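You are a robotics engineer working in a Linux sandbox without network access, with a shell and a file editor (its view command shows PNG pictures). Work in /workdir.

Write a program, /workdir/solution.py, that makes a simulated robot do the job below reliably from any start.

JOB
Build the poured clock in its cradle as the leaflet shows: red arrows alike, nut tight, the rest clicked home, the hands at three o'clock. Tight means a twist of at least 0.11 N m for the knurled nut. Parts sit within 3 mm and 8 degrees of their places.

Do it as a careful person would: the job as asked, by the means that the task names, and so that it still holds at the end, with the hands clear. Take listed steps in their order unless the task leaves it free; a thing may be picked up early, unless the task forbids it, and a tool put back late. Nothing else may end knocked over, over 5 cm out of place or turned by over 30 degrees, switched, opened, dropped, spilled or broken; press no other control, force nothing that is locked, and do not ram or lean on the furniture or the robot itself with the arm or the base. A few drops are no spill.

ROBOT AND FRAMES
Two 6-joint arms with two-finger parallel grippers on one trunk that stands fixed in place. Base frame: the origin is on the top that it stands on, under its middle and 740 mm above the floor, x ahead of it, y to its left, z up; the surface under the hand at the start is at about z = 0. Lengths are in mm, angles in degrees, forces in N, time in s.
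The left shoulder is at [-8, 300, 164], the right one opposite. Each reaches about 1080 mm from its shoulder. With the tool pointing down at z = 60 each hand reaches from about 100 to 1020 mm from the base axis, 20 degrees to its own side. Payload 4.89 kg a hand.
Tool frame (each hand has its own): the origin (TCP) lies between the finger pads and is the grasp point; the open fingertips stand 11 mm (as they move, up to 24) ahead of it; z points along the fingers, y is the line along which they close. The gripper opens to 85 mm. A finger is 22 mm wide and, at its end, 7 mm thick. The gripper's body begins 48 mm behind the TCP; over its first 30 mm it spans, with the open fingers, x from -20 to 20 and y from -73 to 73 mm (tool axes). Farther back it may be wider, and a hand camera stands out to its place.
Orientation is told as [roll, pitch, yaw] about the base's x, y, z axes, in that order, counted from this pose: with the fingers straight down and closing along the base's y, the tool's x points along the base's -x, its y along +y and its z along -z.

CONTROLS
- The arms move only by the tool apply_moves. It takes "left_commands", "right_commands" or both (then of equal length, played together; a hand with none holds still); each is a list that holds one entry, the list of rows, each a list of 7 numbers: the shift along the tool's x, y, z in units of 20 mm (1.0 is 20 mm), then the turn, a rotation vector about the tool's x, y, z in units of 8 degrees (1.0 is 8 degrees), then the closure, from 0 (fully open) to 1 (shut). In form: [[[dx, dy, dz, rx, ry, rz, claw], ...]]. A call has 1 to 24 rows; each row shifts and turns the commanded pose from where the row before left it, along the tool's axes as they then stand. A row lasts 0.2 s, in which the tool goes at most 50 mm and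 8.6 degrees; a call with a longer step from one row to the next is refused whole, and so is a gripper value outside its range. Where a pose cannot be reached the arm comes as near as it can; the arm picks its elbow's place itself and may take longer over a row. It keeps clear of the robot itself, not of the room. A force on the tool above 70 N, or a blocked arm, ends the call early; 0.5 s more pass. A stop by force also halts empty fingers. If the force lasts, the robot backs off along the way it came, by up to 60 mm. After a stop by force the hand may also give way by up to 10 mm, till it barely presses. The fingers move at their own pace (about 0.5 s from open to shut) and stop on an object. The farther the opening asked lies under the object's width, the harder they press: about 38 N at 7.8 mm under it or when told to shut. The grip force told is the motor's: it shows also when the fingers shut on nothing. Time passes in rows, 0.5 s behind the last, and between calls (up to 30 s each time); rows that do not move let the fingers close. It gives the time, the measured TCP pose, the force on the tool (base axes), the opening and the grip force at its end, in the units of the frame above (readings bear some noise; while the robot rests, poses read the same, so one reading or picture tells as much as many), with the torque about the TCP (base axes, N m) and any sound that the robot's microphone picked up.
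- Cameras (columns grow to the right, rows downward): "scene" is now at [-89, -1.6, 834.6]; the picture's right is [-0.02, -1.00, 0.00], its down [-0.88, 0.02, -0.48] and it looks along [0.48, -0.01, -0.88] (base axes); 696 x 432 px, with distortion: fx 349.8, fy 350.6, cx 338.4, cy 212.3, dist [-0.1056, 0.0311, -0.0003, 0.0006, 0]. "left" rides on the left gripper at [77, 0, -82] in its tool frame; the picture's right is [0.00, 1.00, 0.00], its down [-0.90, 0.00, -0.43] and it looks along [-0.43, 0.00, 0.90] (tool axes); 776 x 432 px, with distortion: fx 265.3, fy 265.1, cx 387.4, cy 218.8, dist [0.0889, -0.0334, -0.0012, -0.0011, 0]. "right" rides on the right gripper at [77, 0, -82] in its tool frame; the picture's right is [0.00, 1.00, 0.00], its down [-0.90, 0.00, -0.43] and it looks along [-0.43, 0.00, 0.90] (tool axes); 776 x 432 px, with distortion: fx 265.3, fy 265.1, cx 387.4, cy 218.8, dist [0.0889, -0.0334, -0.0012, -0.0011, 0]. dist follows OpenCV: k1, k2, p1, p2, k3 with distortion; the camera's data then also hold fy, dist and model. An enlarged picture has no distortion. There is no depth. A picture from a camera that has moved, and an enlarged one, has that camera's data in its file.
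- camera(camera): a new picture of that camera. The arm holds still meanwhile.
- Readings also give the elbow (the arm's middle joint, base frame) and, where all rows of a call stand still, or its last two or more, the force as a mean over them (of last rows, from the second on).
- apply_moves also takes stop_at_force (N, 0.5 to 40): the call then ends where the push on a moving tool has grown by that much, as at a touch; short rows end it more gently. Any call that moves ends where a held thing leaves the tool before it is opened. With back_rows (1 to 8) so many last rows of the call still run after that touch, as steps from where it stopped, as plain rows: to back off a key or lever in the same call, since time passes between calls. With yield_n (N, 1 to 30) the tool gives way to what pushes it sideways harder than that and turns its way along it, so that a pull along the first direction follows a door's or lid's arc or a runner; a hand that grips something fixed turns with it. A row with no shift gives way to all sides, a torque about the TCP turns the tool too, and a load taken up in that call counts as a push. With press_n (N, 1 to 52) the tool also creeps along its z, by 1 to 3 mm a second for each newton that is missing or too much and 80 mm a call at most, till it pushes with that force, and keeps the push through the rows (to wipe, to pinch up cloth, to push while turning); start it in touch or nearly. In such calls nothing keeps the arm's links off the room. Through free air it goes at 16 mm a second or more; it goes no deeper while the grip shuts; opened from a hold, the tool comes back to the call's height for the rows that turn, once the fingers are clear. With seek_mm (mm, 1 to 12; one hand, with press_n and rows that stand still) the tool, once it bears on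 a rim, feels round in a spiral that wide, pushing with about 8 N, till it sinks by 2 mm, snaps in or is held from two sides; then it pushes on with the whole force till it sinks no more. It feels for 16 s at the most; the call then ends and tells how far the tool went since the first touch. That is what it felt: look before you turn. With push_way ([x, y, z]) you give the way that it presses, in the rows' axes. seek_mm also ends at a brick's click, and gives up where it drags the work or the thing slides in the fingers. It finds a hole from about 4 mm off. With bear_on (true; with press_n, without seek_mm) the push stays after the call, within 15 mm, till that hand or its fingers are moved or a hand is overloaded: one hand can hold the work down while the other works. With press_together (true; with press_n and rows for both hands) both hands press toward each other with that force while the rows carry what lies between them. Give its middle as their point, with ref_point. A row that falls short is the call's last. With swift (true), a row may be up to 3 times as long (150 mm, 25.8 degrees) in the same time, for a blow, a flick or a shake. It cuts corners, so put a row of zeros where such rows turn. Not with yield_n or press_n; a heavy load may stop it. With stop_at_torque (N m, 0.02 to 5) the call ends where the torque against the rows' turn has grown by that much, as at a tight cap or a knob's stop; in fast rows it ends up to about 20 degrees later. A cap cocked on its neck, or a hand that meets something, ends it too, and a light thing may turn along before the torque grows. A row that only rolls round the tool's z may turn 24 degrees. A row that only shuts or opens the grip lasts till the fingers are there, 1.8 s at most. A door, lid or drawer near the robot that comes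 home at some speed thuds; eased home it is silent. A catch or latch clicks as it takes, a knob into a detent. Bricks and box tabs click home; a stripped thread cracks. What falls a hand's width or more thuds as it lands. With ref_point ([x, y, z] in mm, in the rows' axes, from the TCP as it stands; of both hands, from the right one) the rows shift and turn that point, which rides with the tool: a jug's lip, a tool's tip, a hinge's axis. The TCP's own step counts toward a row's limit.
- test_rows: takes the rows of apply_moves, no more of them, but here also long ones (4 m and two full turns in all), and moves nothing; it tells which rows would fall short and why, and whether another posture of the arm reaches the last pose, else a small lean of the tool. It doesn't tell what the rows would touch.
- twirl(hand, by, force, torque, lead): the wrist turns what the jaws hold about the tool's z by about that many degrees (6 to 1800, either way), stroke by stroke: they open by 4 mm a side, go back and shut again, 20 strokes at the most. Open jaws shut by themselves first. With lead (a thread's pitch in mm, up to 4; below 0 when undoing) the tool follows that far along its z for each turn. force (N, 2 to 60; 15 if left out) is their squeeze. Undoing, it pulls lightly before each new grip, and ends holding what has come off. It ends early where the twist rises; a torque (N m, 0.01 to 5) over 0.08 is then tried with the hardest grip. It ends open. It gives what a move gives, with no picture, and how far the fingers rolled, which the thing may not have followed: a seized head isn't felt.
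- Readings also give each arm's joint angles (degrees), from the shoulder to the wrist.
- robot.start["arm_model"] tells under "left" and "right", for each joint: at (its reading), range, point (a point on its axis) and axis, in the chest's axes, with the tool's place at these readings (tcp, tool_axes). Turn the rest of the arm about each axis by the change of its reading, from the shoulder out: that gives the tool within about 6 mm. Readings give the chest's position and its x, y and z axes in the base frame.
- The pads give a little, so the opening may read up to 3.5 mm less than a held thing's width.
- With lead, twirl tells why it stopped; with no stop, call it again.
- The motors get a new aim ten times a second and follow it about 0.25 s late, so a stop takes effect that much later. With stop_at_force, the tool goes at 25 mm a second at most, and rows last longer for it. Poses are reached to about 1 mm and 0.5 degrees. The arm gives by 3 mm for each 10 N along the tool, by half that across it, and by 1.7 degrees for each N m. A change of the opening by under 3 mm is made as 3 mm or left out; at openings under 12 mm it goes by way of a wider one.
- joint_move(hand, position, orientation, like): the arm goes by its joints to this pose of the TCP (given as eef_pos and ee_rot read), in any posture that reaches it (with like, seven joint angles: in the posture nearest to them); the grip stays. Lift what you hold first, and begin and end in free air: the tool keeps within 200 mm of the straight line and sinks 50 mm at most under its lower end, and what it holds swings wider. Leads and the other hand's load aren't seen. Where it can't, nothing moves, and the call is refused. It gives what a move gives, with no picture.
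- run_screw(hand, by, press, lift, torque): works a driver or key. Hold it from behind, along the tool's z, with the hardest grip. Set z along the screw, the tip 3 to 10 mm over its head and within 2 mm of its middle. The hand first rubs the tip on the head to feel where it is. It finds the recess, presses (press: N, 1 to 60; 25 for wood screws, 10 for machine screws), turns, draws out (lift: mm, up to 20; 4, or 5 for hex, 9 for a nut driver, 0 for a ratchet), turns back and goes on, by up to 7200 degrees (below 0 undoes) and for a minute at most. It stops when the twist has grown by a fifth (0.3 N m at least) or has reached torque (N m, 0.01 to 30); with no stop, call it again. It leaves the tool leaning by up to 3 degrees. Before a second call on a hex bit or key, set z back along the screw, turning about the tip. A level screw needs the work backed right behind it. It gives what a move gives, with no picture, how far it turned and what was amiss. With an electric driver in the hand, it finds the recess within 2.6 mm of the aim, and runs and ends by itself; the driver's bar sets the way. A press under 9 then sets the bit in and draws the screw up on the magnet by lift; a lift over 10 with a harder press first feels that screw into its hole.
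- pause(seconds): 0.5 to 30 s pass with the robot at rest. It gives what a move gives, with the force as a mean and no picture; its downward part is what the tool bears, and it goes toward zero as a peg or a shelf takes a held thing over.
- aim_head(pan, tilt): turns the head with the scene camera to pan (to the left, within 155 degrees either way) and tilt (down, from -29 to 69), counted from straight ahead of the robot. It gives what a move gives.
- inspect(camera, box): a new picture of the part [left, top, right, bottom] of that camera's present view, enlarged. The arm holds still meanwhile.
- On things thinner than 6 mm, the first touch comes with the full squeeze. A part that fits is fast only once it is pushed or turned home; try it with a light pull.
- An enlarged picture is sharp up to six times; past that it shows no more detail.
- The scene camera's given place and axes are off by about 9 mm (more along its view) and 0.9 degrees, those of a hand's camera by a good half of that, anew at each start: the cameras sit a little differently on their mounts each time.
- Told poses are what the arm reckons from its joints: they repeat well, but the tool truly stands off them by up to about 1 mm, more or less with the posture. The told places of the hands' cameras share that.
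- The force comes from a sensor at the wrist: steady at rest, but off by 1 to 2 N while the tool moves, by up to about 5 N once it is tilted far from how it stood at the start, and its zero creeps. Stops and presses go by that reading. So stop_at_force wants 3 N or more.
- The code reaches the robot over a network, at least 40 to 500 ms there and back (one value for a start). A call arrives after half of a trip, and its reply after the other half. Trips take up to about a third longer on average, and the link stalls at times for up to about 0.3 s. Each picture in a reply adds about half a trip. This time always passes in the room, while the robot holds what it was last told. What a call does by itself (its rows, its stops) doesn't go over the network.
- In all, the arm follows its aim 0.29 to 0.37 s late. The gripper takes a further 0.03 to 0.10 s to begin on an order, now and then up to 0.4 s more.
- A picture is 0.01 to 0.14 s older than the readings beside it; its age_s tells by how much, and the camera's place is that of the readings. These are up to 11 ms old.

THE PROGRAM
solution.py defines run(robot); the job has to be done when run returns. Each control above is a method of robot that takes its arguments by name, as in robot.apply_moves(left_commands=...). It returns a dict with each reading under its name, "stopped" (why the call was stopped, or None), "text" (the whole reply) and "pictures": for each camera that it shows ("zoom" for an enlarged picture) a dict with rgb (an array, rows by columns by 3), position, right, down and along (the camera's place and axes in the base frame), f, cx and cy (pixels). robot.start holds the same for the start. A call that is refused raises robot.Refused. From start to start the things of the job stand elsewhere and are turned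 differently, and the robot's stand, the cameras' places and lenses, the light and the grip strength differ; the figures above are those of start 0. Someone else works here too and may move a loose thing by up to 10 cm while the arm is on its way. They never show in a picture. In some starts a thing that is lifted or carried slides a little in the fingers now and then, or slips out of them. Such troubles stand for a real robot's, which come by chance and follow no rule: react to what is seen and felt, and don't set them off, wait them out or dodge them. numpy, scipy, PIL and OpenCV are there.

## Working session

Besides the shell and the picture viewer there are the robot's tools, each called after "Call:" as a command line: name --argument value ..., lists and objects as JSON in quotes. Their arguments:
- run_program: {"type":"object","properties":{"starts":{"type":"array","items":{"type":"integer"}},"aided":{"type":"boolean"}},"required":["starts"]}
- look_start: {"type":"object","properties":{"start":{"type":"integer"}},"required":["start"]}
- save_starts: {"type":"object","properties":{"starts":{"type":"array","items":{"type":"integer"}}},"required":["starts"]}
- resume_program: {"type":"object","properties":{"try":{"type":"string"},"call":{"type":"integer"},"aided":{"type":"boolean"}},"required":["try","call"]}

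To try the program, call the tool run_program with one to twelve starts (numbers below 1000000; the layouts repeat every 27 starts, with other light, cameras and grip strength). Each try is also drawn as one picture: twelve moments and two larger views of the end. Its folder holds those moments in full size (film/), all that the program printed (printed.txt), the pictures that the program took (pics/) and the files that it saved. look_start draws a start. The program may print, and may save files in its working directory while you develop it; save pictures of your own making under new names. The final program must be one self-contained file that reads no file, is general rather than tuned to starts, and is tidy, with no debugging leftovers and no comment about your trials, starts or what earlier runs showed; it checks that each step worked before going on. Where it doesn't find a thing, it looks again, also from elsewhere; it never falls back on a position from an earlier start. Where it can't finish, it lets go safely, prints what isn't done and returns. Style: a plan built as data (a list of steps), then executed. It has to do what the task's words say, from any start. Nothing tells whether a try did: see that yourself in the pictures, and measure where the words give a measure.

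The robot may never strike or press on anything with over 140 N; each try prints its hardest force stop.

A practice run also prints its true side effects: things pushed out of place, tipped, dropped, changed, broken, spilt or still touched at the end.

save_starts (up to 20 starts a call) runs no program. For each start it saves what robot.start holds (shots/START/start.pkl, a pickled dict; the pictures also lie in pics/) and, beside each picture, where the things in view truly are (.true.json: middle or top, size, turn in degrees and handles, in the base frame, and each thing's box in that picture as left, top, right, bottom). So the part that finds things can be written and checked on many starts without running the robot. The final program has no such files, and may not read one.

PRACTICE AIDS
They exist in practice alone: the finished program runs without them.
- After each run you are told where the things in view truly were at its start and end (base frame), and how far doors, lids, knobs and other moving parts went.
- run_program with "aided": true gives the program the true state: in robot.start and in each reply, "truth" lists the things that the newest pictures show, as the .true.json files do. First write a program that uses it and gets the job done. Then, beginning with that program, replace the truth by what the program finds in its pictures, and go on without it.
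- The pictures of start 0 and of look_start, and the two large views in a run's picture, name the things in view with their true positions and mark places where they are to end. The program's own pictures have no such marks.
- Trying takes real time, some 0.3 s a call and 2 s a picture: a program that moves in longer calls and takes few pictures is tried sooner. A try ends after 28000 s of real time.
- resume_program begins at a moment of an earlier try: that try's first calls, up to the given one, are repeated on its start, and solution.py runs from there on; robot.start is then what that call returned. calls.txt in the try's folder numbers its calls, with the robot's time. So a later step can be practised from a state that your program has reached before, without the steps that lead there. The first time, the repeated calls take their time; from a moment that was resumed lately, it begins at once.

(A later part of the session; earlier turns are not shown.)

```bash
cd /workdir; cat src/40_rig.py src/45_scout.py
```

```text
# ---------------------------------------------------------------- moving and looking

class Rig:
    """The robot's controls in terms of base-frame poses."""

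    def __init__(self, robot):
        self.robot = robot
        self.state = dict(robot.start)
        chest = Pose(np.array(self.state["chest position"]), np.array(self.state["chest axes"]).T)
        self.arms = {h: Arm(self.state["arm_model"][h], chest) for h in HANDS}
        self.aim = {h: self.pose(h) for h in HANDS}
        self.claw = {h: 1 - min(self.gap(h), FULL_GAP) / FULL_GAP for h in HANDS}
        self.lens = {name: View.of(picture) for name, picture in self.state["pictures"].items()}
        self.mount = {h: Pose(self.pose(h).to_local(self.lens[h].camera.p), self.pose(h).R.T @ self.lens[h].camera.R)
                      for h in HANDS}
        self.tall = []
        self.clicks = 0
        self.correction = {name: Pose(np.zeros(3), np.eye(3)) for name in self.lens}

    def pose(self, hand):
        angles = Rotation.from_euler("xyz", self.state[hand + "_ee_rot"], degrees=True)
        return Pose(np.array(self.state[hand + "_eef_pos"], float), angles.as_matrix() @ tool_down(0))

    def gap(self, hand):
        return self.state[hand + "_finger_gap"]

    def force(self, hand):
        return np.array(self.state.get(hand + "_mean force", self.state[hand + "_force"]), float)

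    def call(self, control, **arguments):
        reply = getattr(self.robot, control)(**arguments)
        if "time_s" in reply:
            self.state = reply
        self.clicks += len(re.findall("snap|click", str(reply.get("heard"))))
        return reply

    def row(self, hand, start, end):
        shift, spin = start.to_local(end.p) / 20, turn_between(start.R, end.R) / 8
        return [float(x) for x in (*shift, *spin, self.claw[hand])]

    def play(self, paths, rest=0, **options):
        """Runs one row to each pose of the paths; tells why it ended early, or None."""
        count = max(len(path) for path in paths.values()) + rest
        paths = {h: [self.aim[h]] + path + [(path or [self.aim[h]])[-1]] * (count - len(path)) for h, path in paths.items()}
        for first in range(0, count, 24):
            last = min(first + 24, count)
            rows = {h + "_commands": [[self.row(h, *path[i:i + 2]) for i in range(first, last)]]
                    for h, path in paths.items()}
            stopped = self.call("apply_moves", **rows, **options)["stopped"]
            row = re.search(r"row (\d+).*on the row's line", stopped or "")
            for hand, path in paths.items():
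                now, self.aim[hand] = self.pose(hand), path[last]
                if row:
                    self.aim[hand] = nearest_on(path[first:first + int(row[1]) + 1], now)
                elif stopped or "press_n" in options:
                    self.aim[hand] = now
                elif norm(now.p - path[last].p) > 16 or norm(turn_between(now.R, path[last].R)) > 5:
                    self.aim[hand], stopped = now, "fell short"
            if "left the tool" in (stopped or ""):
                raise Lost("a part slipped out of the fingers")
            if stopped:
                return stopped
        return None

    @staticmethod
    def line(start, end, step=45.0, spin=8.0):
        change = turn_between(start.R, end.R)
        count = int(max(1, np.ceil(norm(end.p - start.p) / step), np.ceil(norm(change) / spin)))
        return [between(start, end, t) for t in np.arange(1, count + 1) / count]

    def move(self, hand, pose, step=45.0, rest=0, **options):
        return self.play({hand: self.line(self.aim[hand], pose, step)}, rest, **options)

    def move_both(self, goals, step, rest=0, **options):
        """Takes both hands in step along straight lines."""
        shares = np.linspace(0, 1, max(len(self.line(self.aim[h], goals[h], step)) for h in HANDS) + 1)[1:]
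        return self.play({h: [between(self.aim[h], goals[h], share) for share in shares] for h in HANDS}, rest, **options)

    def settle(self, hand, pose):
        """Brings a hand in free air to a pose, making up for any drift of the commanded pose."""
        for _ in range(2):
            now = self.pose(hand)
            if norm(now.p - pose.p) < 0.8 and norm(turn_between(now.R, pose.R)) < 0.45:
                return
            if norm(self.aim[hand].p - pose.p) < 0.01 and norm(turn_between(self.aim[hand].R, pose.R)) < 0.01:
                self.aim[hand] = between(self.aim[hand], now, 0.75)
            self.move(hand, pose, rest=2)

    def touch(self, hand, pose, force=4.0, step=3.0):
        """Goes gently to a pose or until something is in the way; tells how far short of it the hand is."""
        self.move(hand, pose, step, stop_at_force=force)
        return norm(self.aim[hand].p - pose.p)

    def press(self, hand, force, rows=8, **options):
        """Pushes straight down with a force."""
        down = [float(x) for x in -self.aim[hand].R[2]]
        return self.play({hand: [self.aim[hand]] * rows}, press_n=force, push_way=down, **options)

    def withdraw(self, hand, shift):
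        """Moves off whatever the hand bears on, and learns where the commanded pose has got to."""
        self.move(hand, self.aim[hand].shifted(shift), step=20, rest=2)
        self.aim[hand] = self.pose(hand)

    def can_follow(self, paths):
        """Whether the joints allow the paths and the robot stays clear of itself on them."""
        rows = {}
        for hand, path in paths.items():
            arm, path = self.arms[hand], [self.aim[hand]] + path
            angles = [arm.solve(pose) for pose in path]
            if any(q is None for q in angles) or np.abs(np.diff(angles, axis=0)).max() > 45:
                return False
            if min(arm.room(pose) for pose in path[1:]) < min(1.5, arm.room(path[0])):
                return False
            if clearance(self.tall, np.array([pose.to_base(hand_skin(40, 12)) for pose in path[1:]])).min() < 4:
                return False
            path = [path[i] for i in np.unique(np.linspace(0, len(path) - 1, 25).round().astype(int))]
            rows[hand + "_commands"] = [[self.row(hand, a, b) for a, b in zip(path, path[1:])]]
        try:
            return "short" not in self.call("test_rows", **rows)["text"]
        except self.robot.Refused:
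            return False

    def route(self, hand, goal, then=(), height=TRAVEL_HEIGHT):
        """A path over everything on the table to a pose, from which the poses in then can follow."""
        start = self.aim[hand]
        (lean0, yaw0), (lean1, yaw1) = lean_and_yaw(start.R), lean_and_yaw(goal.R)
        if apart(start.p, goal.p) < 12 and norm(turn_between(start.R, goal.R)) < 12:
            height = 0.0
        height += 2.5 * max(norm(lean0) - 45, norm(lean1) - 45, 0)
        first, last = (at_height(p, max(p[2], height)) for p in (start.p, goal.p))
        onward = [p for a, b in zip([goal, *then], then) for p in self.line(a, b)]
        middle = (first + last) / 2
        detours = [middle, vec(330, middle[1], middle[2]), vec(280, SIDE[hand] * 130, middle[2] + 40),
                   vec(380, middle[1] * 0.6, middle[2] + 90)]
        for via, swing in product(detours, sorted(wrap(yaw1 - yaw0) + vec(-360, 0, 360), key=abs)[:2]):
            length = norm(via - first) + norm(last - via)
            count = int(np.ceil(max(length / 42, (abs(swing) + norm(lean1 - lean0)) / 8, 1)))
            knot = norm(via - first) / max(length, 1e-6)
            path = self.line(start, Pose(first, start.R)) if norm(first - start.p) > 1 else []
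            for t in np.arange(1, count + 1) / count:
                p = [np.interp(t, [0, knot, 1], column) for column in np.array([first, via, last]).T]
                lean = Rotation.from_rotvec(lean0 + (lean1 - lean0) * t, degrees=True).as_matrix()
                path.append(Pose(np.array(p), lean @ tool_down(yaw0 + swing * t)))
            path += self.line(path[-1], goal) if norm(last - goal.p) > 1 else []
            if self.can_follow({hand: path + onward}):
                return path
        return None

    def travel(self, hand, goal, rest=0, height=TRAVEL_HEIGHT):
        path = self.route(hand, goal, height=height)
        if path is None:
            raise Trouble(f"the {hand} hand has no way to {goal.p.round()}")
        self.follow(hand, path, rest)

    def follow(self, hand, path, rest=0):
        stopped = self.play({hand: path}, rest)
        if stopped:
            raise Trouble(f"the {hand} hand was held up: {stopped}")

    def park(self, hand):
        goal = Pose(vec(330, SIDE[hand] * 600, 360), tool_down(0))
        if norm(self.aim[hand].p - goal.p) < 20:
            return
        if path := self.route(hand, goal):
            return self.follow(hand, path)
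        self.move(hand, Pose(at_height(self.aim[hand].p, 330), self.aim[hand].R))
        self.call("joint_move", hand=hand, position=list(map(float, goal.p)), orientation=[0, 0, 0],
                  like=list(map(float, np.insert(self.arms[hand].solve(goal), 2, 0))))
        self.aim[hand] = self.pose(hand)

    def by_nearness(self, point):
        """The hands, the one that suits a point best first."""
        return sorted(HANDS, key=lambda hand: apart(point, self.arms[hand].base) + 0.15 * apart(point, self.aim[hand].p))

    def twirl(self, hand, angle, torque, lead):
        """Turns what is between the jaws stroke by stroke; tells whether it got as tight as asked."""
        reply = self.call("twirl", hand=hand, by=angle, force=15, torque=torque, lead=lead)
        self.aim[hand] = self.pose(hand)
        self.set_gap(hand, self.gap(hand))
        return "rose to the torque" in (reply["stopped"] or "")

    def set_gap(self, hand, gap):
        self.claw[hand] = float(np.clip(1 - gap / FULL_GAP, 0, 1))

    def grip(self, hand, gap):
        self.set_gap(hand, gap)
        self.play({hand: [self.aim[hand]]})
        return self.gap(hand)

    def camera_at(self, hand, pose):
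        mount = self.mount[hand]
        return replace(self.lens[hand], camera=Pose(pose.to_base(mount.p), pose.R @ mount.R))

    def look(self, camera, point=None, zoom=1.0):
        """A picture of that camera, enlarged round a point."""
        lens = self.lens[camera]
        if camera in HANDS:
            lens = self.camera_at(camera, self.pose(camera)).mounted(self.correction[camera])
        size = vec(*lens.rgb.shape[1::-1])
        half = size / zoom / 2
        middle = size / 2 if point is None else np.clip(lens.project(point), half, size - half)
        reply = self.call("inspect", camera=camera, box=[float(x) for x in (*(middle - half), *(middle + half))])
        return View.of(reply["pictures"]["zoom"]).mounted(self.correction[camera])


# ---------------------------------------------------------------- looking for things

class Scout:
    """Takes the hand cameras round the table and keeps the model of the room up to date."""

    HIGH = [vec(10, 0, 245)]
    OVER_CLOCK = [vec(45, 0, 170)]
    CLOSE = [vec(25, -50, 100), vec(25, 50, 100)]

    def __init__(self, rig):
        self.rig = rig
        self.room = None
        self.rounds = 0
        self.side = 0.0
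        self.leads = []
        self.nothing_at = []

    def overview(self, tilt):
        """A picture of the table from the head, with the arms out of its way."""
        rig = self.rig
        for hand in HANDS:
            rig.park(hand)
        rig.call("aim_head", pan=0, tilt=tilt)
        rig.lens["scene"] = View.of(rig.call("camera", camera="scene")["pictures"]["scene"])
        return rig.look("scene", vec(330, 0, 0), 1.7)

    def find_fixtures(self):
        """Finds rack and cradle, and on the way how the hand cameras truly sit."""
        for tilt in (64, 58, 69):
            view = self.overview(tilt)
            rack = rack_in(view, flat_pose(vec(300, -100, RACK_TOP), 0), (220, 380), 1.4)[0]
            if rack is not None:
                break
        else:
            raise Trouble("the rack does not show")
        centre = cradle_in(view, at_height(rack.to_base(vec(30, 230, 0)), PLATE_TOP), 90)
        rig, sightings = self.rig, []
        rig.tall = Room(rack, flat_pose(at_height(centre, 0), rack.yaw), []).tall
        for hand in HANDS:
            rig.park(OTHER[hand])
            sightings += self.sight_rack(hand, rack)
        mounts, rack = adjust_mounts(sightings, rack)
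        rig.correction.update(mounts)
        self.room = Room(rack, flat_pose(at_height(centre, 0), rack.yaw), rig.arms.values())
        cradles = []
        for yaw in (90, -90, 0, 180):
            hand, _ = self.stand_over(at_height(centre, 50), self.OVER_CLOCK, yaw)
            cradles += filter(None, [cradle_from(rig.look(hand, centre, 1.2), centre)])
            if len(cradles) == 2:
                self.room = Room(rack, between(*cradles, 0.5), rig.arms.values())
                rig.tall = self.room.tall
                return
        raise Trouble("the cradle does not show clearly")

    def sight_rack(self, hand, rack):
        sightings = []
        for yaw, pitch, height in ((90, 0, 135), (0, 0, 110), (0, 20, 140), (-90, 0, 135), (-180, 0, 110),
                                   (-45, 0, 120), (45, 20, 150), (135, -20, 120), (-135, 20, 150)):
            pose = holding(vec(45, 0, height), rack.p, tool_axes(yaw * SIDE[hand], pitch))
            path = len(sightings) < 5 and self.rig.arms[hand].can_take(pose) and self.rig.route(hand, pose)
            if path:
                self.rig.follow(hand, path, rest=2)
                view = self.rig.look(hand, rack.p, 1.7)
                holes = rack_sighting(view, rack)
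                sightings += [(hand, view, *holes)] if holes else []
        if len(sightings) < 3:
            raise Trouble(f"the {hand} camera does not see the rack's holes")
        return sightings

    def stand_over(self, point, offsets, yaw=0.0, hands=None, pitches=(0, 20, 40)):
        """Brings a hand to the first of some poses that have a point at these offsets and in plain sight."""
        rig, room = self.rig, self.room
        choices = sorted(product(range(len(pitches)), range(-180, 180, 30)), key=lambda c: 70 * c[0] + abs(c[1]))
        for strict, hand in product((True, False), hands or rig.by_nearness(point)):
            tries = 0
            for index, swing in choices:
                poses = [holding(offset, point, tool_axes(yaw + swing, pitches[index])) for offset in offsets]
                if tries < 6 and all(self.suits(hand, pose, point if strict else None) for pose in poses):
                    rig.park(OTHER[hand])
                    path, tries = rig.route(hand, poses[0], poses[1:]), tries + 1
                    if path:
                        rig.follow(hand, path, rest=2)
                        return hand, poses
        raise Trouble(f"no camera gets a view of {point.round()}")

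    def suits(self, hand, pose, point):
        if not self.rig.arms[hand].can_take(pose):
            return False
        gap = round(self.rig.gap(hand))
        if clearance(self.room.walls + [self.room.table], pose.to_base(hand_skin(gap, 10))).min() < 15:
            return False
        view = self.rig.camera_at(hand, pose)
        return point is None or not any(self.room.hides(view, point + aside) for aside in circle(7, 4))

    def find_face(self):
        """Measures the face where it was last seen, else wherever it is near the cradle."""
        room = self.room
        places = [room.face.p] if room.face else []
        places += [room.cradle.to_base(vec(x, y, FACE_TOP)) for x, y in ((20, 260), (-120, 330), (60, 420), (0, 0), (-120, -150), (60, -250))]
        for place, yaw in product(places, (0, -60)):
            known = room.face is not None and place is room.face.p
            hand, _ = self.stand_over(place, self.OVER_CLOCK, yaw)
            view = self.rig.look(hand, place, 1.3 if known else 1.0)
            rough = face_in(view, flat_pose(place, 0), 130 if known else 240, 1.0 if known else 1.3)
            if rough is None:
                continue
            if apart(rough.p, place) > 25 or not known:
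                hand, _ = self.stand_over(rough.p, self.OVER_CLOCK, yaw)
                view = self.rig.look(hand, rough.p, 1.3)
            face, rings = face_from_rings([view], rough)
            if rings >= 6 and (face := by_arrow(view, face)):
                room.face = face
                return face
        raise Trouble("the face is nowhere to be seen")

    def scan(self, hand, centre, zoom):
        """Brings the list of loose parts up to date for what a hand's camera sees from where it is."""
        rig, room = self.rig, self.room
        own = [Solid.box(rig.pose(hand), *spans) for spans in fingers(rig.gap(hand))]
        sweep = Sweep(rig.look(hand, centre, zoom), at_height(centre, 0), room.walls + own, room.stands)
        room.things = [thing for thing in room.things if not sweep.misses(thing)]
        for thing in room.things:
            sweep.hide(thing.solids)
        for blobs in sweep.blobs():
            point = blobs[0].point
            if not room.within(point):
                continue
            size = 2 * max(kind.reach for kind in blobs[0].kinds) + 45
            view = rig.look(hand, point, np.clip(1.63 * norm(point - sweep.view.camera.p) / size, 1, 6))
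            for blob in blobs:
                if thing := identify(room, [view], blob):
                    room.add(thing)
                    sweep.hide(thing.solids)
                    break

    def survey_spots(self):
        """Places to look at, one round over the table; each round looks from another side and between the last."""
        cradle, odd = self.room.cradle.p, self.rounds % 2
        rows = [(cradle[0] + 90 - 60 * odd, (130, -110, -380)), (cradle[0] - 120 - 60 * odd, (-380, -110, 130))]
        spots = [vec(x, cradle[1] + y + (130 * odd if y > 0 else -60 * odd), 0) for x, ys in rows for y in ys]
        return spots + [vec(50 - 50 * odd, 170, 0), vec(50 - 50 * odd, -170, 0)]

    def survey(self, done=lambda: False):
        """Goes once round the table, or until what is wanted has turned up."""
        yaw, spots = (0, 100, -100, 180)[self.rounds % 4], self.survey_spots()
        self.rounds += not done()
        for spot in sorted(spots, key=lambda spot: self.rig.by_nearness(spot)[0]):
            if done():
                return
            try:
                hand, _ = self.stand_over(spot, self.HIGH, yaw)
            except Trouble:
                continue
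            self.scan(hand, spot, 1.4)

    def look_round(self, point, yaws):
        """Scans a place from several sides."""
        for yaw in yaws:
            with suppress(Trouble):
                hand, _ = self.stand_over(at_height(point, 50), self.OVER_CLOCK, yaw)
                self.scan(hand, point, 1.2)

    def examine(self, thing):
        """Looks closely from two sides at a part and at what lies round it; None if it is not there."""
        rig, room, middle = self.rig, self.room, thing.middle
        long = thing.kind not in SMALL_KINDS
        side = self.side + 110 * self.letdowns(thing)
        hand, poses = self.stand_over(middle, [offset + long * 30 * UP for offset in self.CLOSE], side)
        zoom = 2.2 if long else 4.0
        views = [rig.look(hand, middle, zoom)]
        rig.move(hand, poses[1], rest=2)
        views.append(rig.look(hand, middle, zoom))
        room.forget(thing)
        kinds = [MOVEMENT] if thing.kind is MOVEMENT else [HOUR_HAND, MINUTE_HAND] if long else SMALL_KINDS
        found = identify(room, views[::-1], Blob(middle, kinds, thing.pose.yaw + np.arange(-8, 9, 4) if long else None))
        if found:
            room.add(found)
        else:
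            self.nothing_at.append(middle)
        self.scan(hand, middle, 1.2)
        return found and room.add(found)

    def letdowns(self, thing):
        """How often a close look has found nothing where a part now seems to be."""
        return sum(norm(point - thing.middle) < 10 for point in self.nothing_at)

    def still_there(self, hand, thing):
        """Whether a hand's camera sees a part where it was measured."""
        kind, view = thing.kind, self.rig.look(hand, thing.middle, 4.0 if thing.kind in SMALL_KINDS else 2.0)
        patch = Patch(view, thing.middle, kind.reach + 8, 0.28 * max(1.0, kind.reach / 25))
        fit, pose = refine(kind, thing.pose, [patch], vec(2, 2, 0.3, 1, 1, 10))
        return fit > 0.7 * thing.fit and norm(pose.to_base(kind.middle) - thing.middle) < 2

    def each(self, wanted):
        """Yields the wanted ones of the parts that are known, one after the other and freshly measured."""
        done = []
        for _ in range(16):
            things = [thing for thing in self.room.things if wanted(thing) and thing not in done and self.letdowns(thing) < 3]
            if not things:
                return
            done.append(min(things, key=lambda thing: (self.letdowns(thing), thing.sure, -thing.fit)))
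            try:
                done.append(self.examine(done[-1]))
            except Trouble:
                continue
            if done[-1] and wanted(done[-1]):
                yield done[-1]

    def search(self, kind):
        """Looks for a part of a kind: where one was lost, among those that may have been mistaken, then all round."""
        def known():
            return any(thing.kind is kind and not self.letdowns(thing) for thing in self.room.things)

        while self.leads and not known():
            self.look_round(self.leads.pop(), (self.side, self.side + 150))
        if not known():
            list(self.each(lambda thing: not thing.sure and thing.kind.colour == kind.colour and not known()))
        self.survey(known)
```

```bash
cd /workdir; cat src/50_plan.py src/55_handle.py
```

```text
# ---------------------------------------------------------------- planning grips

@dataclass(eq=False)
class Hold:
    """A way for the pads to bear on a part, in the part's frame.

    They must cover at least so much of a line that runs midway between them. They close across the part's axis
    unless a direction is given. To fit the part or pass it on, they must keep within the free heights.
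    """

    width: float
    line: np.ndarray
    least: float
    free: tuple = (-np.inf, np.inf)
    closing: np.ndarray = None
    cost: float = 0.0


def round_hold(width, low, high, least, *free):
    return Hold(width, np.outer((low, high), UP), least, free)


BODY = {SMALL: round_hold(13, 0, 8, 4, 2.0, np.inf), LARGE: round_hold(18, 0, 8, 4, 2.0, np.inf),
        NUT: round_hold(19.6, 0, 8, 4, 0.8, np.inf), WASHER: round_hold(24, -3, 3, 2.2, -7.0, np.inf),
        CAP: round_hold(12, 0, 6, 3.5, 0.8, np.inf), MOVEMENT: round_hold(56, 0, 16, 6, 2.5, np.inf),
        HOUR_HAND: round_hold(16, 0, 6.5, 3.5, 0.8, np.inf), MINUTE_HAND: round_hold(16, 0, 6.5, 3.5, 0.8, np.inf)}
BY_THE_PEG = round_hold(6, -6, 0, 3.5, -np.inf, -1.4)
PITCHES = (0, 12, -12, 24, -24, 36, -36, 48, -48)


def any_holds(thing):
    """All holds by which a part can be lifted, never mind how it then sits in the fingers."""
    kind = thing.kind
    holds = [replace(BODY[kind], free=(-np.inf, np.inf))] + [BY_THE_PEG] * (kind in (SMALL, LARGE))
    if abs(thing.tilt - 90) < 15:
        across = unit(np.cross(UP, thing.pose.R[2]))
        for skew in np.radians((15, 30, 45, 60, 75, 90, 105, 120, 135, 150, 165)):
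            closing, along = across * np.cos(skew) + UP * np.sin(skew), UP * np.cos(skew) - across * np.sin(skew)
            depths = kind.points @ closing
            ends = np.array([kind.points[edge].mean(0) for edge in (depths < depths.min() + 0.3, depths > depths.max() - 0.3)])
            length = np.ptp(ends @ along) + 3
            holds.append(Hold(np.ptp(depths), ends.mean(0) + np.outer((-length / 2, length / 2), along), length - 0.1,
                              closing=closing, cost=1 + 2.5 * abs(np.sin(2 * skew))))
    return holds


@dataclass
class Grip:
    """A tool pose at which to shut the fingers from a gap, and the part's pose in the tool after that."""

    pose: Pose
    held: Pose
    hold: Hold
    gap: float
    near: Pose = None
    away: Pose = None

    @property
    def slant(self):
        """Angle between the fingers and the part's axis."""
        return lean_of(-self.held.R[:, 2])

    def tool_for(self, pose):
        """The tool pose that brings the held part to a pose."""
        return holding(self.held.p, pose.p, pose.R @ self.held.R.T)


def head_grip(kind):
    """The grip in which a hand takes a marker squarely by its head."""
    hold = BODY[kind]
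    return Grip(None, Pose((tip_ahead(hold.width) + hold.free[0] + 0.5) * UP, tool_down(0).T), hold, hold.width + 11)


def grip_yaws(thing, hold):
    if hold.closing is not None:
        return bearing(thing.pose.R @ hold.closing) + vec(-90, 90)
    if thing.kind.symmetry:
        return thing.pose.yaw + np.arange(0, 360, 90 if thing.kind.symmetry == 4 else 180)
    if min(thing.tilt, 180 - thing.tilt) < 9:
        return np.arange(0, 360, 15)
    return bearing(thing.pose.R[:, 2]) + vec(0, 180)


def grips_with(obstacles, thing, hold, axes, play):
    """Yields the best few grips with these tool axes and so much play on either side of the part, with their costs."""
    part = axes.T @ thing.pose.R
    if hold.closing is None:
        part = Rotation.from_rotvec(np.cross(part[:, 2], unit(part[:, 2] * (1, 0, 1)))).as_matrix() @ part
    tip, centre, line = tip_ahead(hold.width), hold.line.mean(0), part @ (hold.line[1] - hold.line[0])
    places = np.array([(x, 0, tip - depth) for x in range(-14, 15) for depth in np.arange(-1, 13, 0.4)])
    spots = (places[:, None, None] + np.linspace(-0.5, 0.5, 17)[:, None, None] * line
             + np.outer((-1.3, 1.3, -3, 3), unit(np.cross(line, vec(0, 1, 0)))))
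    on_pad = (np.abs(spots[..., 0]) <= PAD / 2) & (spots[..., 2] <= tip)
    corners = np.array([(x, 0, z) for x in (-PAD / 2, PAD / 2) for z in (tip, tip - 30)])
    heights = (corners - places[:, None]) @ part[:, 2] + centre[2]
    good = ((on_pad[..., :2].all(-1).mean(1) * norm(line) >= hold.least)
            & (heights.min(1) >= hold.free[0]) & (heights.max(1) <= hold.free[1]))
    if not good.any():
        return
    places, gap = places[good], hold.width + 2 * play
    origins = thing.pose.to_base(centre) - places @ axes.T
    points = finger_skin(round(gap), round(hold.width)) @ axes.T
    beside = clearances(obstacles, points, origins + 3 * UP, 3.4)
    below = clearances(obstacles, points[points[:, 2] < points[:, 2].min() + 1], origins, 1.0)
    cost = 8 * (1 - on_pad[good].mean((1, 2))) + 0.05 * np.abs(places[:, 0]) + 1.2 * (3.4 - beside)
    for low, high in ((-14, -5), (-4, 4), (5, 14)):
        choice = np.flatnonzero((places[:, 0] >= low) & (places[:, 0] <= high) & (below > 0.45) & (beside > 1.0))
        if len(choice):
            i = choice[cost[choice].argmin()]
            yield cost[i], Grip(Pose(origins[i], axes), Pose(places[i] - part @ centre, part), hold, gap)


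class Planner:
    """Chooses hands, grips and places that the arms can reach and the room allows."""

    def __init__(self, rig, room):
        self.rig, self.room = rig, room
        self.failed = []

    def allows(self, hand, pose, gap, but=None, rise=0.0):
        """Whether a hand can be at a pose, and come down to it from higher up."""
        arm, obstacles = self.rig.arms[hand], self.room.obstacles(but)
        if not (arm.can_take(pose) and arm.can_take(pose.shifted(rise * UP))):
            return False
        if clearance([solid for solid in obstacles if solid not in self.room.robot], arm.knuckles(pose)).min() < 65:
            return False
        points = pose.to_base(hand_skin(round(gap), 3))
        return swept(obstacles, points) > 0.2 and swept(obstacles, points + 3 * UP, rise * UP) > 0.8

    def with_ways(self, hand, thing, grip):
        """The grip with a pose to come in from and one to go out to, or None where there is no such way."""
        if not self.allows(hand, grip.pose, grip.gap, thing):
            return None
        obstacles, back = self.room.obstacles(thing), -grip.pose.R[:, 2]
        points = grip.pose.to_base(hand_skin(round(grip.gap), 3)) + 2 * UP

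        def open_to(shift):
            return self.allows(hand, grip.pose.shifted(shift), grip.gap, thing, rise=70) and swept(obstacles, points, shift) > 0.8

        back = next(filter(open_to, (45 * back, 85 * back)), None)
        if back is None:
            return None
        load = thing.pose.to_base(thing.kind.points) + 2 * UP
        least = min(swept(obstacles, load) - 0.3, 1.0)
        for out in [25 * UP, back] + [2 * UP + 45 * heading(angle) for angle in range(0, 360, 30)]:
            if min(swept(obstacles, load, out), swept(obstacles, load + out, 90 * UP)) > least and open_to(out):
                return replace(grip, near=grip.pose.shifted(back), away=grip.pose.shifted(out))
        return None

    def picks(self, thing, holds, drawback, pitches=PITCHES):
        """Yields hands with grips that they can make, best first; drawback gives a further cost, or None to rule one out."""
        obstacles = [solid for solid in self.room.obstacles(thing) if solid.distance(thing.middle) < thing.kind.reach + 80]
        queue, order = [], counter()

        def note(cost, work, *arguments):
            heapq.heappush(queue, (cost, next(order), work, arguments))

        def place(cost, hold, axes, play):
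            hands = [hand for hand in HANDS if self.rig.arms[hand].room(holding(20 * UP, thing.middle, axes)) > 0]
            for (more, grip), hand in product(grips_with(obstacles, thing, hold, axes, play) if hands else [], hands):
                tried = sum(norm(pose.p - grip.pose.p) < 8 and abs(pose.R[:, 1] @ axes[:, 1]) > 0.9 for pose in self.failed)
                note(cost + more + 1.5 * tried + apart(thing.middle, self.rig.arms[hand].base) / 400, check, hand, grip)

        def check(cost, hand, grip):
            if (more := drawback(hand, grip)) is not None and (grip := self.with_ways(hand, thing, grip)):
                note(cost + more, None, hand, grip)

        for hold in holds:
            for yaw, pitch, play in product(grip_yaws(thing, hold), pitches, (4.5, 3.0)):
                note(hold.cost + 0.08 * abs(pitch) + 0.004 * abs(wrap(yaw)) + 4.5 - play, place, hold, tool_axes(yaw, pitch), play)
        while queue:
            cost, _, work, arguments = heapq.heappop(queue)
            if work:
                work(cost, *arguments)
            else:
                yield arguments

    def placings(self, hand, grip, poses, rise):
        """Yields those of some poses that a hand can bring its part to, each with the lowest tool pose over it."""
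        tips = grip.held.to_local(finger_skin(round(grip.gap), round(grip.hold.width)))[:, 2].min()
        tools = [(pose, grip.tool_for(pose).shifted(max(0.6 - tips, 0) * UP)) for pose in poses]
        for pose, tool in sorted(tools, key=lambda pair: abs(lean_and_yaw(pair[1].R)[1]) - 0.3 * apart(pair[0].p, self.rig.arms[hand].base)):
            if self.allows(hand, tool, grip.gap, rise=rise):
                yield pose, tool

    def free_spots(self, kind, near):
        """Places on the bare table where a part is easy to take again, the best first."""
        room = self.room
        spots = np.array([room.cradle.to_base(vec(x, y, 0)) for x in range(-240, 121, 20) for y in range(-420, 421, 20)])
        others = [solid for solid in room.obstacles() if solid is not room.table]
        space = np.minimum(*(clearance(others, spots + z * UP) for z in (3, 65))) - kind.reach
        from_bases = np.array([[apart(spot, arm.base) for arm in self.rig.arms.values()] for spot in spots])
        from_cradle = np.linalg.norm(spots - room.cradle.p, axis=1)
        good = (space > 20) & (spots[:, 0] > 120) & (from_cradle > CLOCK_ZONE + 40) & (from_bases.min(1) > 255)
        cost = np.linalg.norm(spots - near, axis=1) / 100 + 0.15 * np.maximum(45 - space, 0) + np.maximum(from_bases.max(1) - 680, 0) / 40
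        return spots[good][np.argsort(cost[good])]

    def rests(self, hand, kind, grip):
        """Yields tool poses in which a hand can leave the part that it holds on the table, as stably as it can."""
        stable = (0, 90) if kind in (SMALL, LARGE) else (0, 180) if kind in (NUT, WASHER) else (0,)
        options = []
        for pitch in range(-60, 61, 6):
            axes = tool_axes(0, pitch)
            lowest = (grip.held.to_base(kind.points) @ axes[2]).min()
            drop = max(lowest - (finger_skin(round(grip.gap), round(grip.hold.width)) @ axes[2]).min() + 0.6, 0)
            askew = min(abs(lean_of(axes @ grip.held.R[:, 2]) - tilt) for tilt in stable)
            options.append((askew / 8 + abs(pitch) / 30 + drop, pitch, drop - lowest))
        spots = self.free_spots(kind, self.rig.aim[hand].p)[:40:4]
        for (_, pitch, height), spot, yaw in product(sorted(options)[:4], spots, (0, 60, -60, 120, -120, 180)):
            axes = tool_axes(yaw, pitch)
            pose = Pose(at_height(spot - axes @ grip.held.to_base(kind.middle), height), axes)
            if self.allows(hand, pose, grip.gap, rise=70):
                yield pose


# ---------------------------------------------------------------- handling the small parts

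@dataclass
class Seats:
    """The poses in which a part may be at home; it starts down lead above one and counts as in from loose above it."""

    kind: Kind
    poses: list
    lead: float
    loose: float

    @classmethod
    def round(cls, kind, points, lead, loose):
        return cls(kind, [flat_pose(point, yaw) for point in points for yaw in range(0, 360, 30)], lead, loose)


class Handler:
    """Picks parts up, passes them from hand to hand, brings them to their seats and puts them down."""

    def __init__(self, rig, scout):
        self.rig, self.scout, self.room = rig, scout, scout.room
        self.planner = Planner(rig, scout.room)
        self.loads = {}

    def fetch(self, seats):
        """Gets a part into a hand in a grip in which it can go to one of its seats; tells which hand."""
        kind = seats.kind
        for _ in range(6):
            awkward = []
            for thing in self.scout.each(lambda thing: thing.kind is kind):
                if hand := self.take_for(thing, seats):
                    return hand
                awkward.append(thing)
            if not any(self.set_aside(thing) for thing in awkward) and not any(self.work_free(thing) for thing in awkward):
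                self.scout.search(kind)
        raise Trouble(f"found no {kind.name} that can be picked up")

    def take_for(self, thing, seats):
        """Takes a standing part as it stands, and a lying marker by its peg for the other hand to take its head."""
        kind, planner = thing.kind, self.planner

        def gets_home(hand, grip):
            return next(planner.placings(hand, grip, seats.poses, seats.lead), None) is not None

        def drawback(hand, grip):
            off_axis = grip.slant > 4 or abs(grip.held.p[0]) > 0.6
            return None if kind is NUT and off_axis or not gets_home(hand, grip) else 0.06 * grip.slant

        if thing.tilt < 50:
            return self.take(thing, planner.picks(thing, [BODY[kind]], drawback))
        if kind not in (SMALL, LARGE) or abs(thing.tilt - 90) > 12:
            return None
        givers = [hand for hand in HANDS if gets_home(OTHER[hand], head_grip(kind))]
        picks = planner.picks(thing, [BY_THE_PEG], lambda hand, grip: 0.5 * (grip.held.p[0] < 0) if hand in givers else None, [0])
        giver = self.take(thing, picks)
        return giver and self.hand_over(giver)

    def take(self, thing, picks):
        """Makes the first of some grips that the robot has a way to; tells with which hand, or None."""
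        for hand, grip in islice(picks, 20):
            self.rig.park(OTHER[hand])
            if path := self.rig.route(hand, grip.near, [grip.pose, grip.away]):
                self.rig.set_gap(hand, grip.gap)
                self.rig.follow(hand, path, rest=2)
                self.confirm(hand, thing, grip.near)
                self.grasp(hand, thing, grip)
                return hand
        return None

    def confirm(self, hand, thing, pose):
        """Makes sure from a hand's pose just short of a part that the part has stayed where it was."""
        self.rig.settle(hand, pose)
        if not self.scout.still_there(hand, thing):
            again = self.scout.examine(thing)
            if not again or again.kind is not thing.kind or norm(again.pose.p - thing.pose.p) > 2:
                raise Trouble(f"the {thing.kind.name} is no longer where it was")
            self.rig.park(OTHER[hand])
            self.rig.travel(hand, pose, rest=2)
            self.rig.settle(hand, pose)

    def grasp(self, hand, thing, grip):
        rig = self.rig
        if rig.touch(hand, grip.pose, step=5) > 1.5 or not self.fits(rig.grip(hand, 0), grip):
            self.planner.failed.append(grip.pose)
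            rig.grip(hand, grip.gap)
            rig.move(hand, grip.near, step=10)
            raise Trouble(f"the fingers did not get hold of the {thing.kind.name}")
        off = rig.pose(hand).to_local(grip.pose.p) * (thing.kind is not NUT, 0, 1)
        self.room.forget(thing)
        self.loads[hand] = thing.kind, replace(grip, held=grip.held.shifted(off))
        self.planner.failed.append(grip.pose)
        rig.move(hand, grip.away, step=8)
        self.check_load(hand)
        self.planner.failed.pop()

    @staticmethod
    def fits(gap, grip):
        """Whether the fingers stand as far apart as a grip should leave them."""
        return grip.hold.width - (3.6 if grip.hold.closing is None else 7.5) < gap < grip.hold.width + 2

    def check_load(self, hand):
        kind, grip = self.loads[hand]
        if not self.fits(self.rig.gap(hand), grip):
            raise Lost(f"the {kind.name} is no longer in the fingers")

    def hand_over(self, giver):
        """Holds a marker out by its peg, head slanting up, for the other hand to take; tells that hand."""
        rig, taker = self.rig, OTHER[giver]
        kind, giving = self.loads[giver]
        taking, lean = head_grip(kind), turn(heading(0), 45 * SIDE[giver])
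        axis = lean @ UP
        axes = max((lean.T @ tool_down(yaw) for yaw in (90, -90)), key=lambda axes: axes @ giving.held.R[:, 2] @ axis)
        for point in self.meeting_points(giver):
            offer, take = holding(giving.held.p, point, axes), holding(taking.held.p, point, lean @ tool_down(0))
            ready = take.shifted(35 * axis)
            if rig.arms[giver].can_take(offer) and rig.arms[taker].can_take(ready) and (path := rig.route(giver, offer)):
                rig.follow(giver, path, rest=2)
                if path := rig.route(taker, ready, [take]):
                    break
        else:
            raise Trouble("the hands have no place to meet")
        rig.set_gap(taker, taking.gap)
        rig.follow(taker, path, rest=2)
        rig.settle(giver, offer)
        rig.settle(taker, ready)
        self.check_load(giver)
        if rig.touch(taker, take, step=5) > 1.5 or not self.fits(rig.grip(taker, 0), taking):
            rig.grip(taker, taking.gap)
            rig.move(taker, ready.shifted(30 * axis), step=15)
            raise Trouble(f"the {taker} hand did not get hold of the marker's head")
        self.loads = {taker: (kind, taking)}
        rig.grip(giver, 16)
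        rig.move(giver, offer.shifted(-50 * axes[:, 2] - 8 * axis), step=20)
        self.check_load(taker)
        return taker

    def meeting_points(self, giver):
        """Points low over the table and beside the clock, from where a marker would not fall far."""
        points = [self.room.cradle.to_base(vec(-20, y, 140)) for y in (-170, 170)]
        return sorted(points, key=lambda point: abs(point[1] - 60 * SIDE[giver])) + [vec(330, 0, 200)]

    def insert(self, hand, seats):
        """Lowers the held part into a seat, feeling for the hole where it meets a rim; tells the pose that it has gone to."""
        rig, (kind, grip) = self.rig, self.loads[hand]
        rig.park(OTHER[hand])
        for home, down in islice(self.planner.placings(hand, grip, seats.poses, seats.lead), 12):
            over = grip.tool_for(home.shifted(seats.lead * UP))
            if path := rig.route(hand, over, [down]):
                break
        else:
            raise Trouble(f"the {hand} hand has no way to the {kind.name}'s seat")
        rig.follow(hand, path, rest=2)
        rig.settle(hand, over)
        self.check_load(hand)
        clicks = rig.clicks
        for seeks in range(4):
            rig.touch(hand, Pose(at_height(rig.aim[hand].p, down.p[2] - 2), down.R))
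            if rig.clicks > clicks or rig.pose(hand).p[2] - down.p[2] < seats.loose + 0.5 * seeks:
                return home
            if seeks < 3:
                rig.press(hand, 9, rows=4, seek_mm=4)
        rig.withdraw(hand, (seats.lead + 10) * UP)
        raise Trouble(f"the {kind.name} does not go into its seat")

    def let_go(self, hand, shift=35 * UP):
        _, grip = self.loads.pop(hand)
        self.rig.grip(hand, grip.gap)
        self.rig.withdraw(hand, shift)

    def set_aside(self, thing):
        """Moves a part to an open place on the table; tells whether it could be picked up at all."""
        hand = self.take(thing, self.planner.picks(thing, any_holds(thing), lambda hand, grip: 0))
        if hand:
            self.put_down(hand)
        return bool(hand)

    def put_down(self, hand):
        rig, (kind, grip) = self.rig, self.loads[hand]
        rig.park(OTHER[hand])
        for pose in islice(self.planner.rests(hand, kind, grip), 20):
            if path := rig.route(hand, pose.shifted(25 * UP), [pose]):
                rig.follow(hand, path, rest=1)
                self.check_load(hand)
                rig.touch(hand, pose.shifted(-1.5 * UP), step=5)
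                rig.move(hand, rig.aim[hand].shifted(0.5 * UP))
                now = rig.pose(hand)
                self.room.add(Thing(kind, Pose(now.to_base(grip.held.p), now.R @ grip.held.R)))
                return self.let_go(hand, -45 * now.R[:, 2])
        raise Trouble(f"there is no place to put the {kind.name} down")

    def work_free(self, thing):
        """Makes room round a part that the fingers cannot get at; tells whether anything could be done."""
        def in_the_way(other):
            return other.kind is not STRANGER and 8 < norm(other.middle - thing.middle) < other.kind.reach + 45

        return any(self.set_aside(other) for other in self.scout.each(in_the_way))

    def empty_hands(self):
        """Puts down whatever a hand still holds, and notes where a part was lost."""
        rig = self.rig
        for hand, (kind, grip) in list(self.loads.items()):
            try:
                if rig.gap(hand) < 2:
                    raise Lost(f"the {kind.name} is gone")
                self.loads[hand] = kind, replace(grip, hold=replace(grip.hold, width=rig.gap(hand)))
                self.put_down(hand)
            except Lost:
                self.scout.leads.append(at_height(rig.pose(hand).p, 0))
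                self.loads.pop(hand, None)
                rig.grip(hand, grip.gap)
```

```bash
cd /workdir; cat src/58_face.py src/60_build.py
```

```text
# ---------------------------------------------------------------- carrying the face

class FaceCarry:
    """One trip of the face to the shaft, squeezed by its rim between the sides of both hands' open fingers."""

    GAP, LIFT, SQUEEZE = 60.0, 50.0, 14.0
    RADIUS = np.sqrt(FACE_RADIUS ** 2 - (GAP / 2) ** 2) + PAD / 2

    def __init__(self, rig, planner, face, goal):
        self.rig, self.planner, self.face, self.goal = rig, planner, face, goal
        self.swing = float(np.clip(wrap(goal.yaw - face.yaw), -90, 90))
        self.side, self.radius, self.zero = 90.0, self.RADIUS + 8, None

    def hands(self, share, lift, aside=0 * UP):
        """Both hands' poses a share of the way along, their cameras looking inwards."""
        side = self.side + self.swing * (share - 0.5)
        centre = self.face.p + (self.goal.p - self.face.p) * share + aside
        centre = centre + (lift + tip_ahead(self.GAP) - FACE_THICKNESS - 3) * UP
        return {h: Pose(centre + SIDE[h] * self.radius * heading(side), tool_down(side + 180 * (h == "left"))) for h in HANDS}

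    def paths(self, shares):
        poses = [self.hands(share, self.LIFT) for share in shares]
        return {h: [pose[h] for pose in poses] for h in HANDS}

    @property
    def shares(self):
        return np.linspace(0, 1, int(max(apart(self.face.p, self.goal.p) / 14, abs(self.swing) / 3.5, 1)) + 2)

    def approach(self):
        """Brings the hands to opposite sides of the face, from where both can make the whole trip."""
        rig = self.rig
        for self.side in sorted(range(30, 151, 10), key=lambda side: abs(side - 90)):
            ends = [self.hands(0, 0), self.hands(1, 0)]
            if not all(self.planner.allows(h, end[h], self.GAP, rise=70) for end, h in product(ends, HANDS)):
                continue
            with suppress(Trouble):
                for hand in HANDS:
                    rig.park(hand)
                for hand in HANDS:
                    rig.set_gap(hand, self.GAP)
                    rig.travel(hand, self.hands(0, 70)[hand], rest=2)
                way = self.paths(self.shares)
                if rig.can_follow({h: [ends[0][h], *way[h], ends[1][h]] for h in HANDS}):
                    return
        raise Trouble("the hands cannot reach round the face")

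    def squeeze(self, share):
        """The smaller of the forces with which the hands press on the rim."""
        inward = heading(self.side + self.swing * (share - 0.5))
        return min(SIDE[h] * (self.rig.force(h) - self.zero[h]) @ inward for h in HANDS)

    def take(self):
        rig = self.rig
        seen, rings = face_from_rings([rig.look(hand, self.face.p, 1.2) for hand in HANDS], self.face)
        if rings < 6 or apart(seen.p, self.face.p) > 3:
            raise Trouble("the face is no longer where it was")
        rig.move_both(self.hands(0, 25), 25)
        if rig.move_both(self.hands(0, 0), 5, rest=2, stop_at_force=6):
            raise Trouble("the fingers met something beside the face")
        self.zero = {h: rig.force(h) for h in HANDS}
        for self.radius in self.RADIUS + vec(1, -1, -3, -4, -5, -6, -7, -8, -9):
            rig.move_both(self.hands(0, 0), 1.5, rest=2)
            if self.squeeze(0) > self.SQUEEZE:
                return
        raise Trouble("the hands get no hold on the face")

    def lower(self, share, aside=0 * UP):
        """Lets the face down till it bears on something; tells whether that is all the way."""
        self.rig.move_both(self.hands(share, -3, aside), 4, stop_at_force=6)
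        return self.rig.aim["left"].p[2] - self.hands(share, 0)["left"].p[2] < 3

    def carry(self):
        rig = self.rig
        rig.move_both(self.hands(0, self.LIFT), 8, rest=2)
        if self.squeeze(0) < self.SQUEEZE / 2:
            raise Trouble("the face did not come along")
        stopped = rig.play(self.paths(self.shares[1:]), rest=2)
        if stopped or self.squeeze(1) < self.SQUEEZE / 3:
            raise Trouble("the face did not arrive over the shaft")
        for aside in [0 * UP, *circle(1.5, 5), *circle(3.5, 8)]:
            rig.move_both(self.hands(1, self.LIFT - 5, aside), 10)
            if self.lower(1, aside):
                return
        raise Trouble("the face does not go over the shaft")

    def take_back(self):
        """Returns the face from wherever it has got to on its way."""
        middle = (self.rig.aim["left"].p + self.rig.aim["right"].p) / 2
        share = min(self.shares, key=lambda share: apart(self.face.p + (self.goal.p - self.face.p) * share, middle))
        self.rig.move_both(self.hands(share, self.LIFT), 8)
        self.rig.play(self.paths(self.shares[self.shares <= share][::-1]))
        self.lower(0)

    def let_go(self):
        rig = self.rig
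        rig.play({h: [Pose(rig.aim[h].to_base(vec(out, 0, 0)), rig.aim[h].R) for out in (1, 2, 3, 5, 8, 12, 16)] for h in HANDS})
        rig.move_both({h: rig.aim[h].shifted(80 * UP) for h in HANDS}, 30)

    def run(self):
        self.approach()
        try:
            self.take()
            try:
                self.carry()
            except Trouble:
                self.take_back()
                raise
        finally:
            self.let_go()


# ---------------------------------------------------------------- the job

PIN_TOP, THREAD_START = 100.5, 78.0
HOME_HEIGHT = {WASHER: FACE_TOP, NUT: 72.0, HOUR_HAND: 82.0, MINUTE_HAND: 89.0, CAP: 95.5}
NUT_TORQUE = 0.16


class Builder:
    """The steps of the job. Each checks its own result, raises Trouble if that is wanting, and can be taken up again."""

    def __init__(self, robot):
        self.rig = Rig(robot)
        self.scout = Scout(self.rig)
        self.room = self.handler = None
        self.free_sockets = {LARGE: [0, 3, 6, 9], SMALL: [1, 2, 4, 5, 7, 8, 10, 11]}
        self.unfastened = None
        self.fitted = {}

    def look_round(self):
        self.scout.find_fixtures()
        self.room, self.handler = self.scout.room, Handler(self.rig, self.scout)
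        self.room.fixed.append(Solid.rod(self.scout.find_face(), 0, 0, 52, -FACE_TOP, -FACE_THICKNESS))
        self.scout.survey()

    def clear_cradle(self):
        """Moves aside the parts that the face would cover."""
        def covered_later(thing):
            return thing.kind is not MOVEMENT and apart(thing.middle, self.room.cradle.p) < CLOCK_ZONE

        for _ in range(5):
            self.scout.look_round(self.room.cradle.p, self.scout.side + vec(45, 135, -135, -45))
            moved = {thing: self.handler.set_aside(thing) for thing in self.scout.each(covered_later)}
            stuck = [thing for thing in moved if not moved[thing] and apart(thing.middle, self.room.cradle.p) < PLATE_RADIUS + 5]
            if not stuck and not any(moved.values()):
                return
            if not any(moved.values()) and not any(self.handler.work_free(thing) for thing in stuck):
                break
        raise Trouble("a part cannot be got out of the cradle")

    def seat_movement(self):
        cradle = self.room.cradle
        poses = [flat_pose(at_height(cradle.p, NEST_FLOOR), cradle.yaw + turned) for turned in (0, 90, 180, 270)]
        self.note(MOVEMENT, self.place(Seats(MOVEMENT, poses, 18, 3)))

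    def lay_face(self):
        goal = flat_pose(at_height(self.room.cradle.p, FACE_TOP), self.room.cradle.yaw)
        for _ in range(4):
            face = self.scout.find_face()
            if apart(face.p, goal.p) < 3 and abs(wrap(face.yaw - goal.yaw)) < 3:
                return
            FaceCarry(self.rig, self.handler.planner, face, goal).run()
            self.room.face = goal
        raise Trouble("the face does not lie as the cradle's arrow shows")

    def thread_washer(self):
        self.note(WASHER, self.place(Seats.round(WASHER, [self.on_shaft(FACE_TOP)], PIN_TOP + 5 - FACE_TOP, 5)))

    def screw_nut(self):
        rig, home = self.rig, flat_pose(self.on_shaft(HOME_HEIGHT[NUT]), 0)
        if not self.unfastened:
            self.unfastened = self.place(Seats.round(NUT, [self.on_shaft(THREAD_START)], PIN_TOP + 5 - THREAD_START, 2.5))
        for _ in range(5):
            above = self.feel_top(NUT, home, 12, lead=25)[1]
            hand = self.come_down(home.p + (max(above, 0) + 3) * UP, NUT.width, 30, lead=25)
            tight = rig.twirl(hand, float(np.clip(360 * (above + 1), 360, 1100)), NUT_TORQUE, lead=1.0)
            rig.withdraw(hand, 30 * UP)
            if tight and abs(above) < 2:
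                self.unfastened = None
                return self.note(NUT, home)
        raise Trouble("the nut does not get tight")

    def measure_face(self):
        face, cradle = self.scout.find_face(), self.room.cradle
        if apart(face.p, cradle.p) > 3 or abs(wrap(face.yaw - cradle.yaw)) > 6:
            raise Trouble("the face has shifted in the cradle")

    def set_marker(self, kind):
        sockets = {i: self.room.face.to_base(SOCKETS[i]) for i in self.free_sockets[kind]}
        home = self.click_in(Seats.round(kind, sockets.values(), PEG + 6, 4), gap=0)
        self.free_sockets[kind].remove(min(sockets, key=lambda i: apart(sockets[i], home.p)))

    def set_hand(self, kind, hour):
        home = flat_pose(self.on_shaft(HOME_HEIGHT[kind]), self.room.face.yaw - 30 * hour)
        self.click_in(Seats(kind, [home], PIN_TOP + 5 - home.p[2], 4), gap=8)

    def set_cap(self):
        self.click_in(Seats.round(CAP, [self.on_shaft(HOME_HEIGHT[CAP])], 10, 2.6), gap=0)

    def stand_back(self):
        for hand in HANDS:
            self.rig.park(hand)

    def on_shaft(self, height):
        return at_height(self.room.face.p, height)

    def note(self, kind, home):
        self.fitted[kind] = home
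        self.room.fixed += Thing(kind, home).solids

    def place(self, seats, force=0):
        """Fetches a part, lowers it into a seat, pushes if it has not clicked, and lets go; tells where it is."""
        hand = self.handler.fetch(seats)
        clicks = self.rig.clicks
        home = self.handler.insert(hand, seats)
        if force and self.rig.clicks == clicks:
            self.rig.press(hand, force)
            self.rig.press(hand, 3, rows=5)
        self.handler.let_go(hand)
        return home

    def click_in(self, seats, gap):
        """Places a part and, until it clicks, presses on it ever harder with fingertips that stand a gap apart."""
        rig, clicks = self.rig, self.rig.clicks
        self.unfastened = home = self.unfastened or self.place(seats, force=14)
        if rig.clicks == clicks:
            hand, above = self.feel_top(seats.kind, home, gap, lead=12)
            for force in (20, 32, 44, 52) if -2.5 < above < 4 else ():
                rig.press(hand, force, rows=10)
                if rig.clicks > clicks:
                    break
            rig.withdraw(hand, 45 * UP)
        if rig.clicks == clicks:
            hand, above = self.feel_top(seats.kind, home, gap, lead=12)
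            rig.withdraw(hand, 20 * UP)
            if not -2.5 < above < 4:
                self.unfastened = None
                self.scout.leads.append(home.p)
            if not -2.5 < above < 0.6:
                raise Trouble(f"the {seats.kind.name} has not clicked home")
        self.unfastened = None
        self.note(seats.kind, home)
        return home

    def come_down(self, point, width, gap, lead):
        """Lowers a hand's fingertips, a gap apart, to where they would be at a point when shut to a width; tells the hand."""
        rig = self.rig
        for hand, yaw in product(sorted(HANDS, key=lambda h: apart(rig.aim[h].p, point)), (0, 45, -45, 90, -90)):
            pose = Pose(point + tip_ahead(width) * UP, tool_down(yaw))
            if rig.arms[hand].can_take(pose):
                rig.park(OTHER[hand])
                if rig.aim[hand].p[2] < pose.p[2] + lead:
                    rig.withdraw(hand, (pose.p[2] + lead - rig.aim[hand].p[2]) * UP)
                if path := rig.route(hand, pose.shifted(lead * UP), [pose]):
                    rig.grip(hand, gap)
                    rig.follow(hand, path, rest=2)
                    rig.settle(hand, pose.shifted(lead * UP))
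                    rig.touch(hand, pose)
                    return hand
        raise Trouble(f"no hand reaches {point.round()}")

    def feel_top(self, kind, home, gap, lead):
        """Brings fingertips down on a part; tells the hand, and how far above its home the part stands."""
        hand = self.come_down(home.p + (kind.height - 3) * UP, gap, gap, lead + 3)
        return hand, self.rig.pose(hand).p[2] - tip_ahead(gap) - home.p[2] - kind.height

    def recover(self):
        """Gets the hands empty and out of the way, and has things looked at from another side next time."""
        self.scout.side = wrap(self.scout.side + 70)
        with suppress(Trouble):
            if self.handler:
                self.handler.empty_hands()
            self.stand_back()


@dataclass
class Step:
    words: str
    action: callable
    arguments: tuple = ()


PLAN = [
    Step("find the cradle, the rack, the face and the loose parts", Builder.look_round),
    Step("move aside what the face would cover", Builder.clear_cradle),
    Step("lay the movement in the nest", Builder.seat_movement),
    Step("lay the face on it, red arrows alike", Builder.lay_face),
    Step("put the washer on the shaft", Builder.thread_washer),
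    Step("screw the nut tight", Builder.screw_nut),
    Step("check that the face has kept its place", Builder.measure_face),
    *[Step(f"click large marker {n + 1} of 4 home", Builder.set_marker, (LARGE,)) for n in range(4)],
    *[Step(f"click small marker {n + 1} of 8 home", Builder.set_marker, (SMALL,)) for n in range(8)],
    Step("click the hour hand on, pointing at three", Builder.set_hand, (HOUR_HAND, 3)),
    Step("click the minute hand on, pointing at twelve", Builder.set_hand, (MINUTE_HAND, 12)),
    Step("click the cap on", Builder.set_cap),
    Step("take the hands clear", Builder.stand_back),
]
ATTEMPTS = 6


def carry_out(builder, step):
    """Tries a step until it has worked; tells whether it has."""
    for _ in range(ATTEMPTS):
        try:
            step.action(builder, *step.arguments)
            return True
        except (Trouble, builder.rig.robot.Refused) as trouble:
            print(f"{step.words}: {trouble}")
            builder.recover()
    return False


def run(robot):
    builder = Builder(robot)
    for number, step in enumerate(PLAN):
        if not carry_out(builder, step):
            print("Not done:", "; ".join(step.words for step in PLAN[number:]))
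            return
    print("The clock is built.")
```

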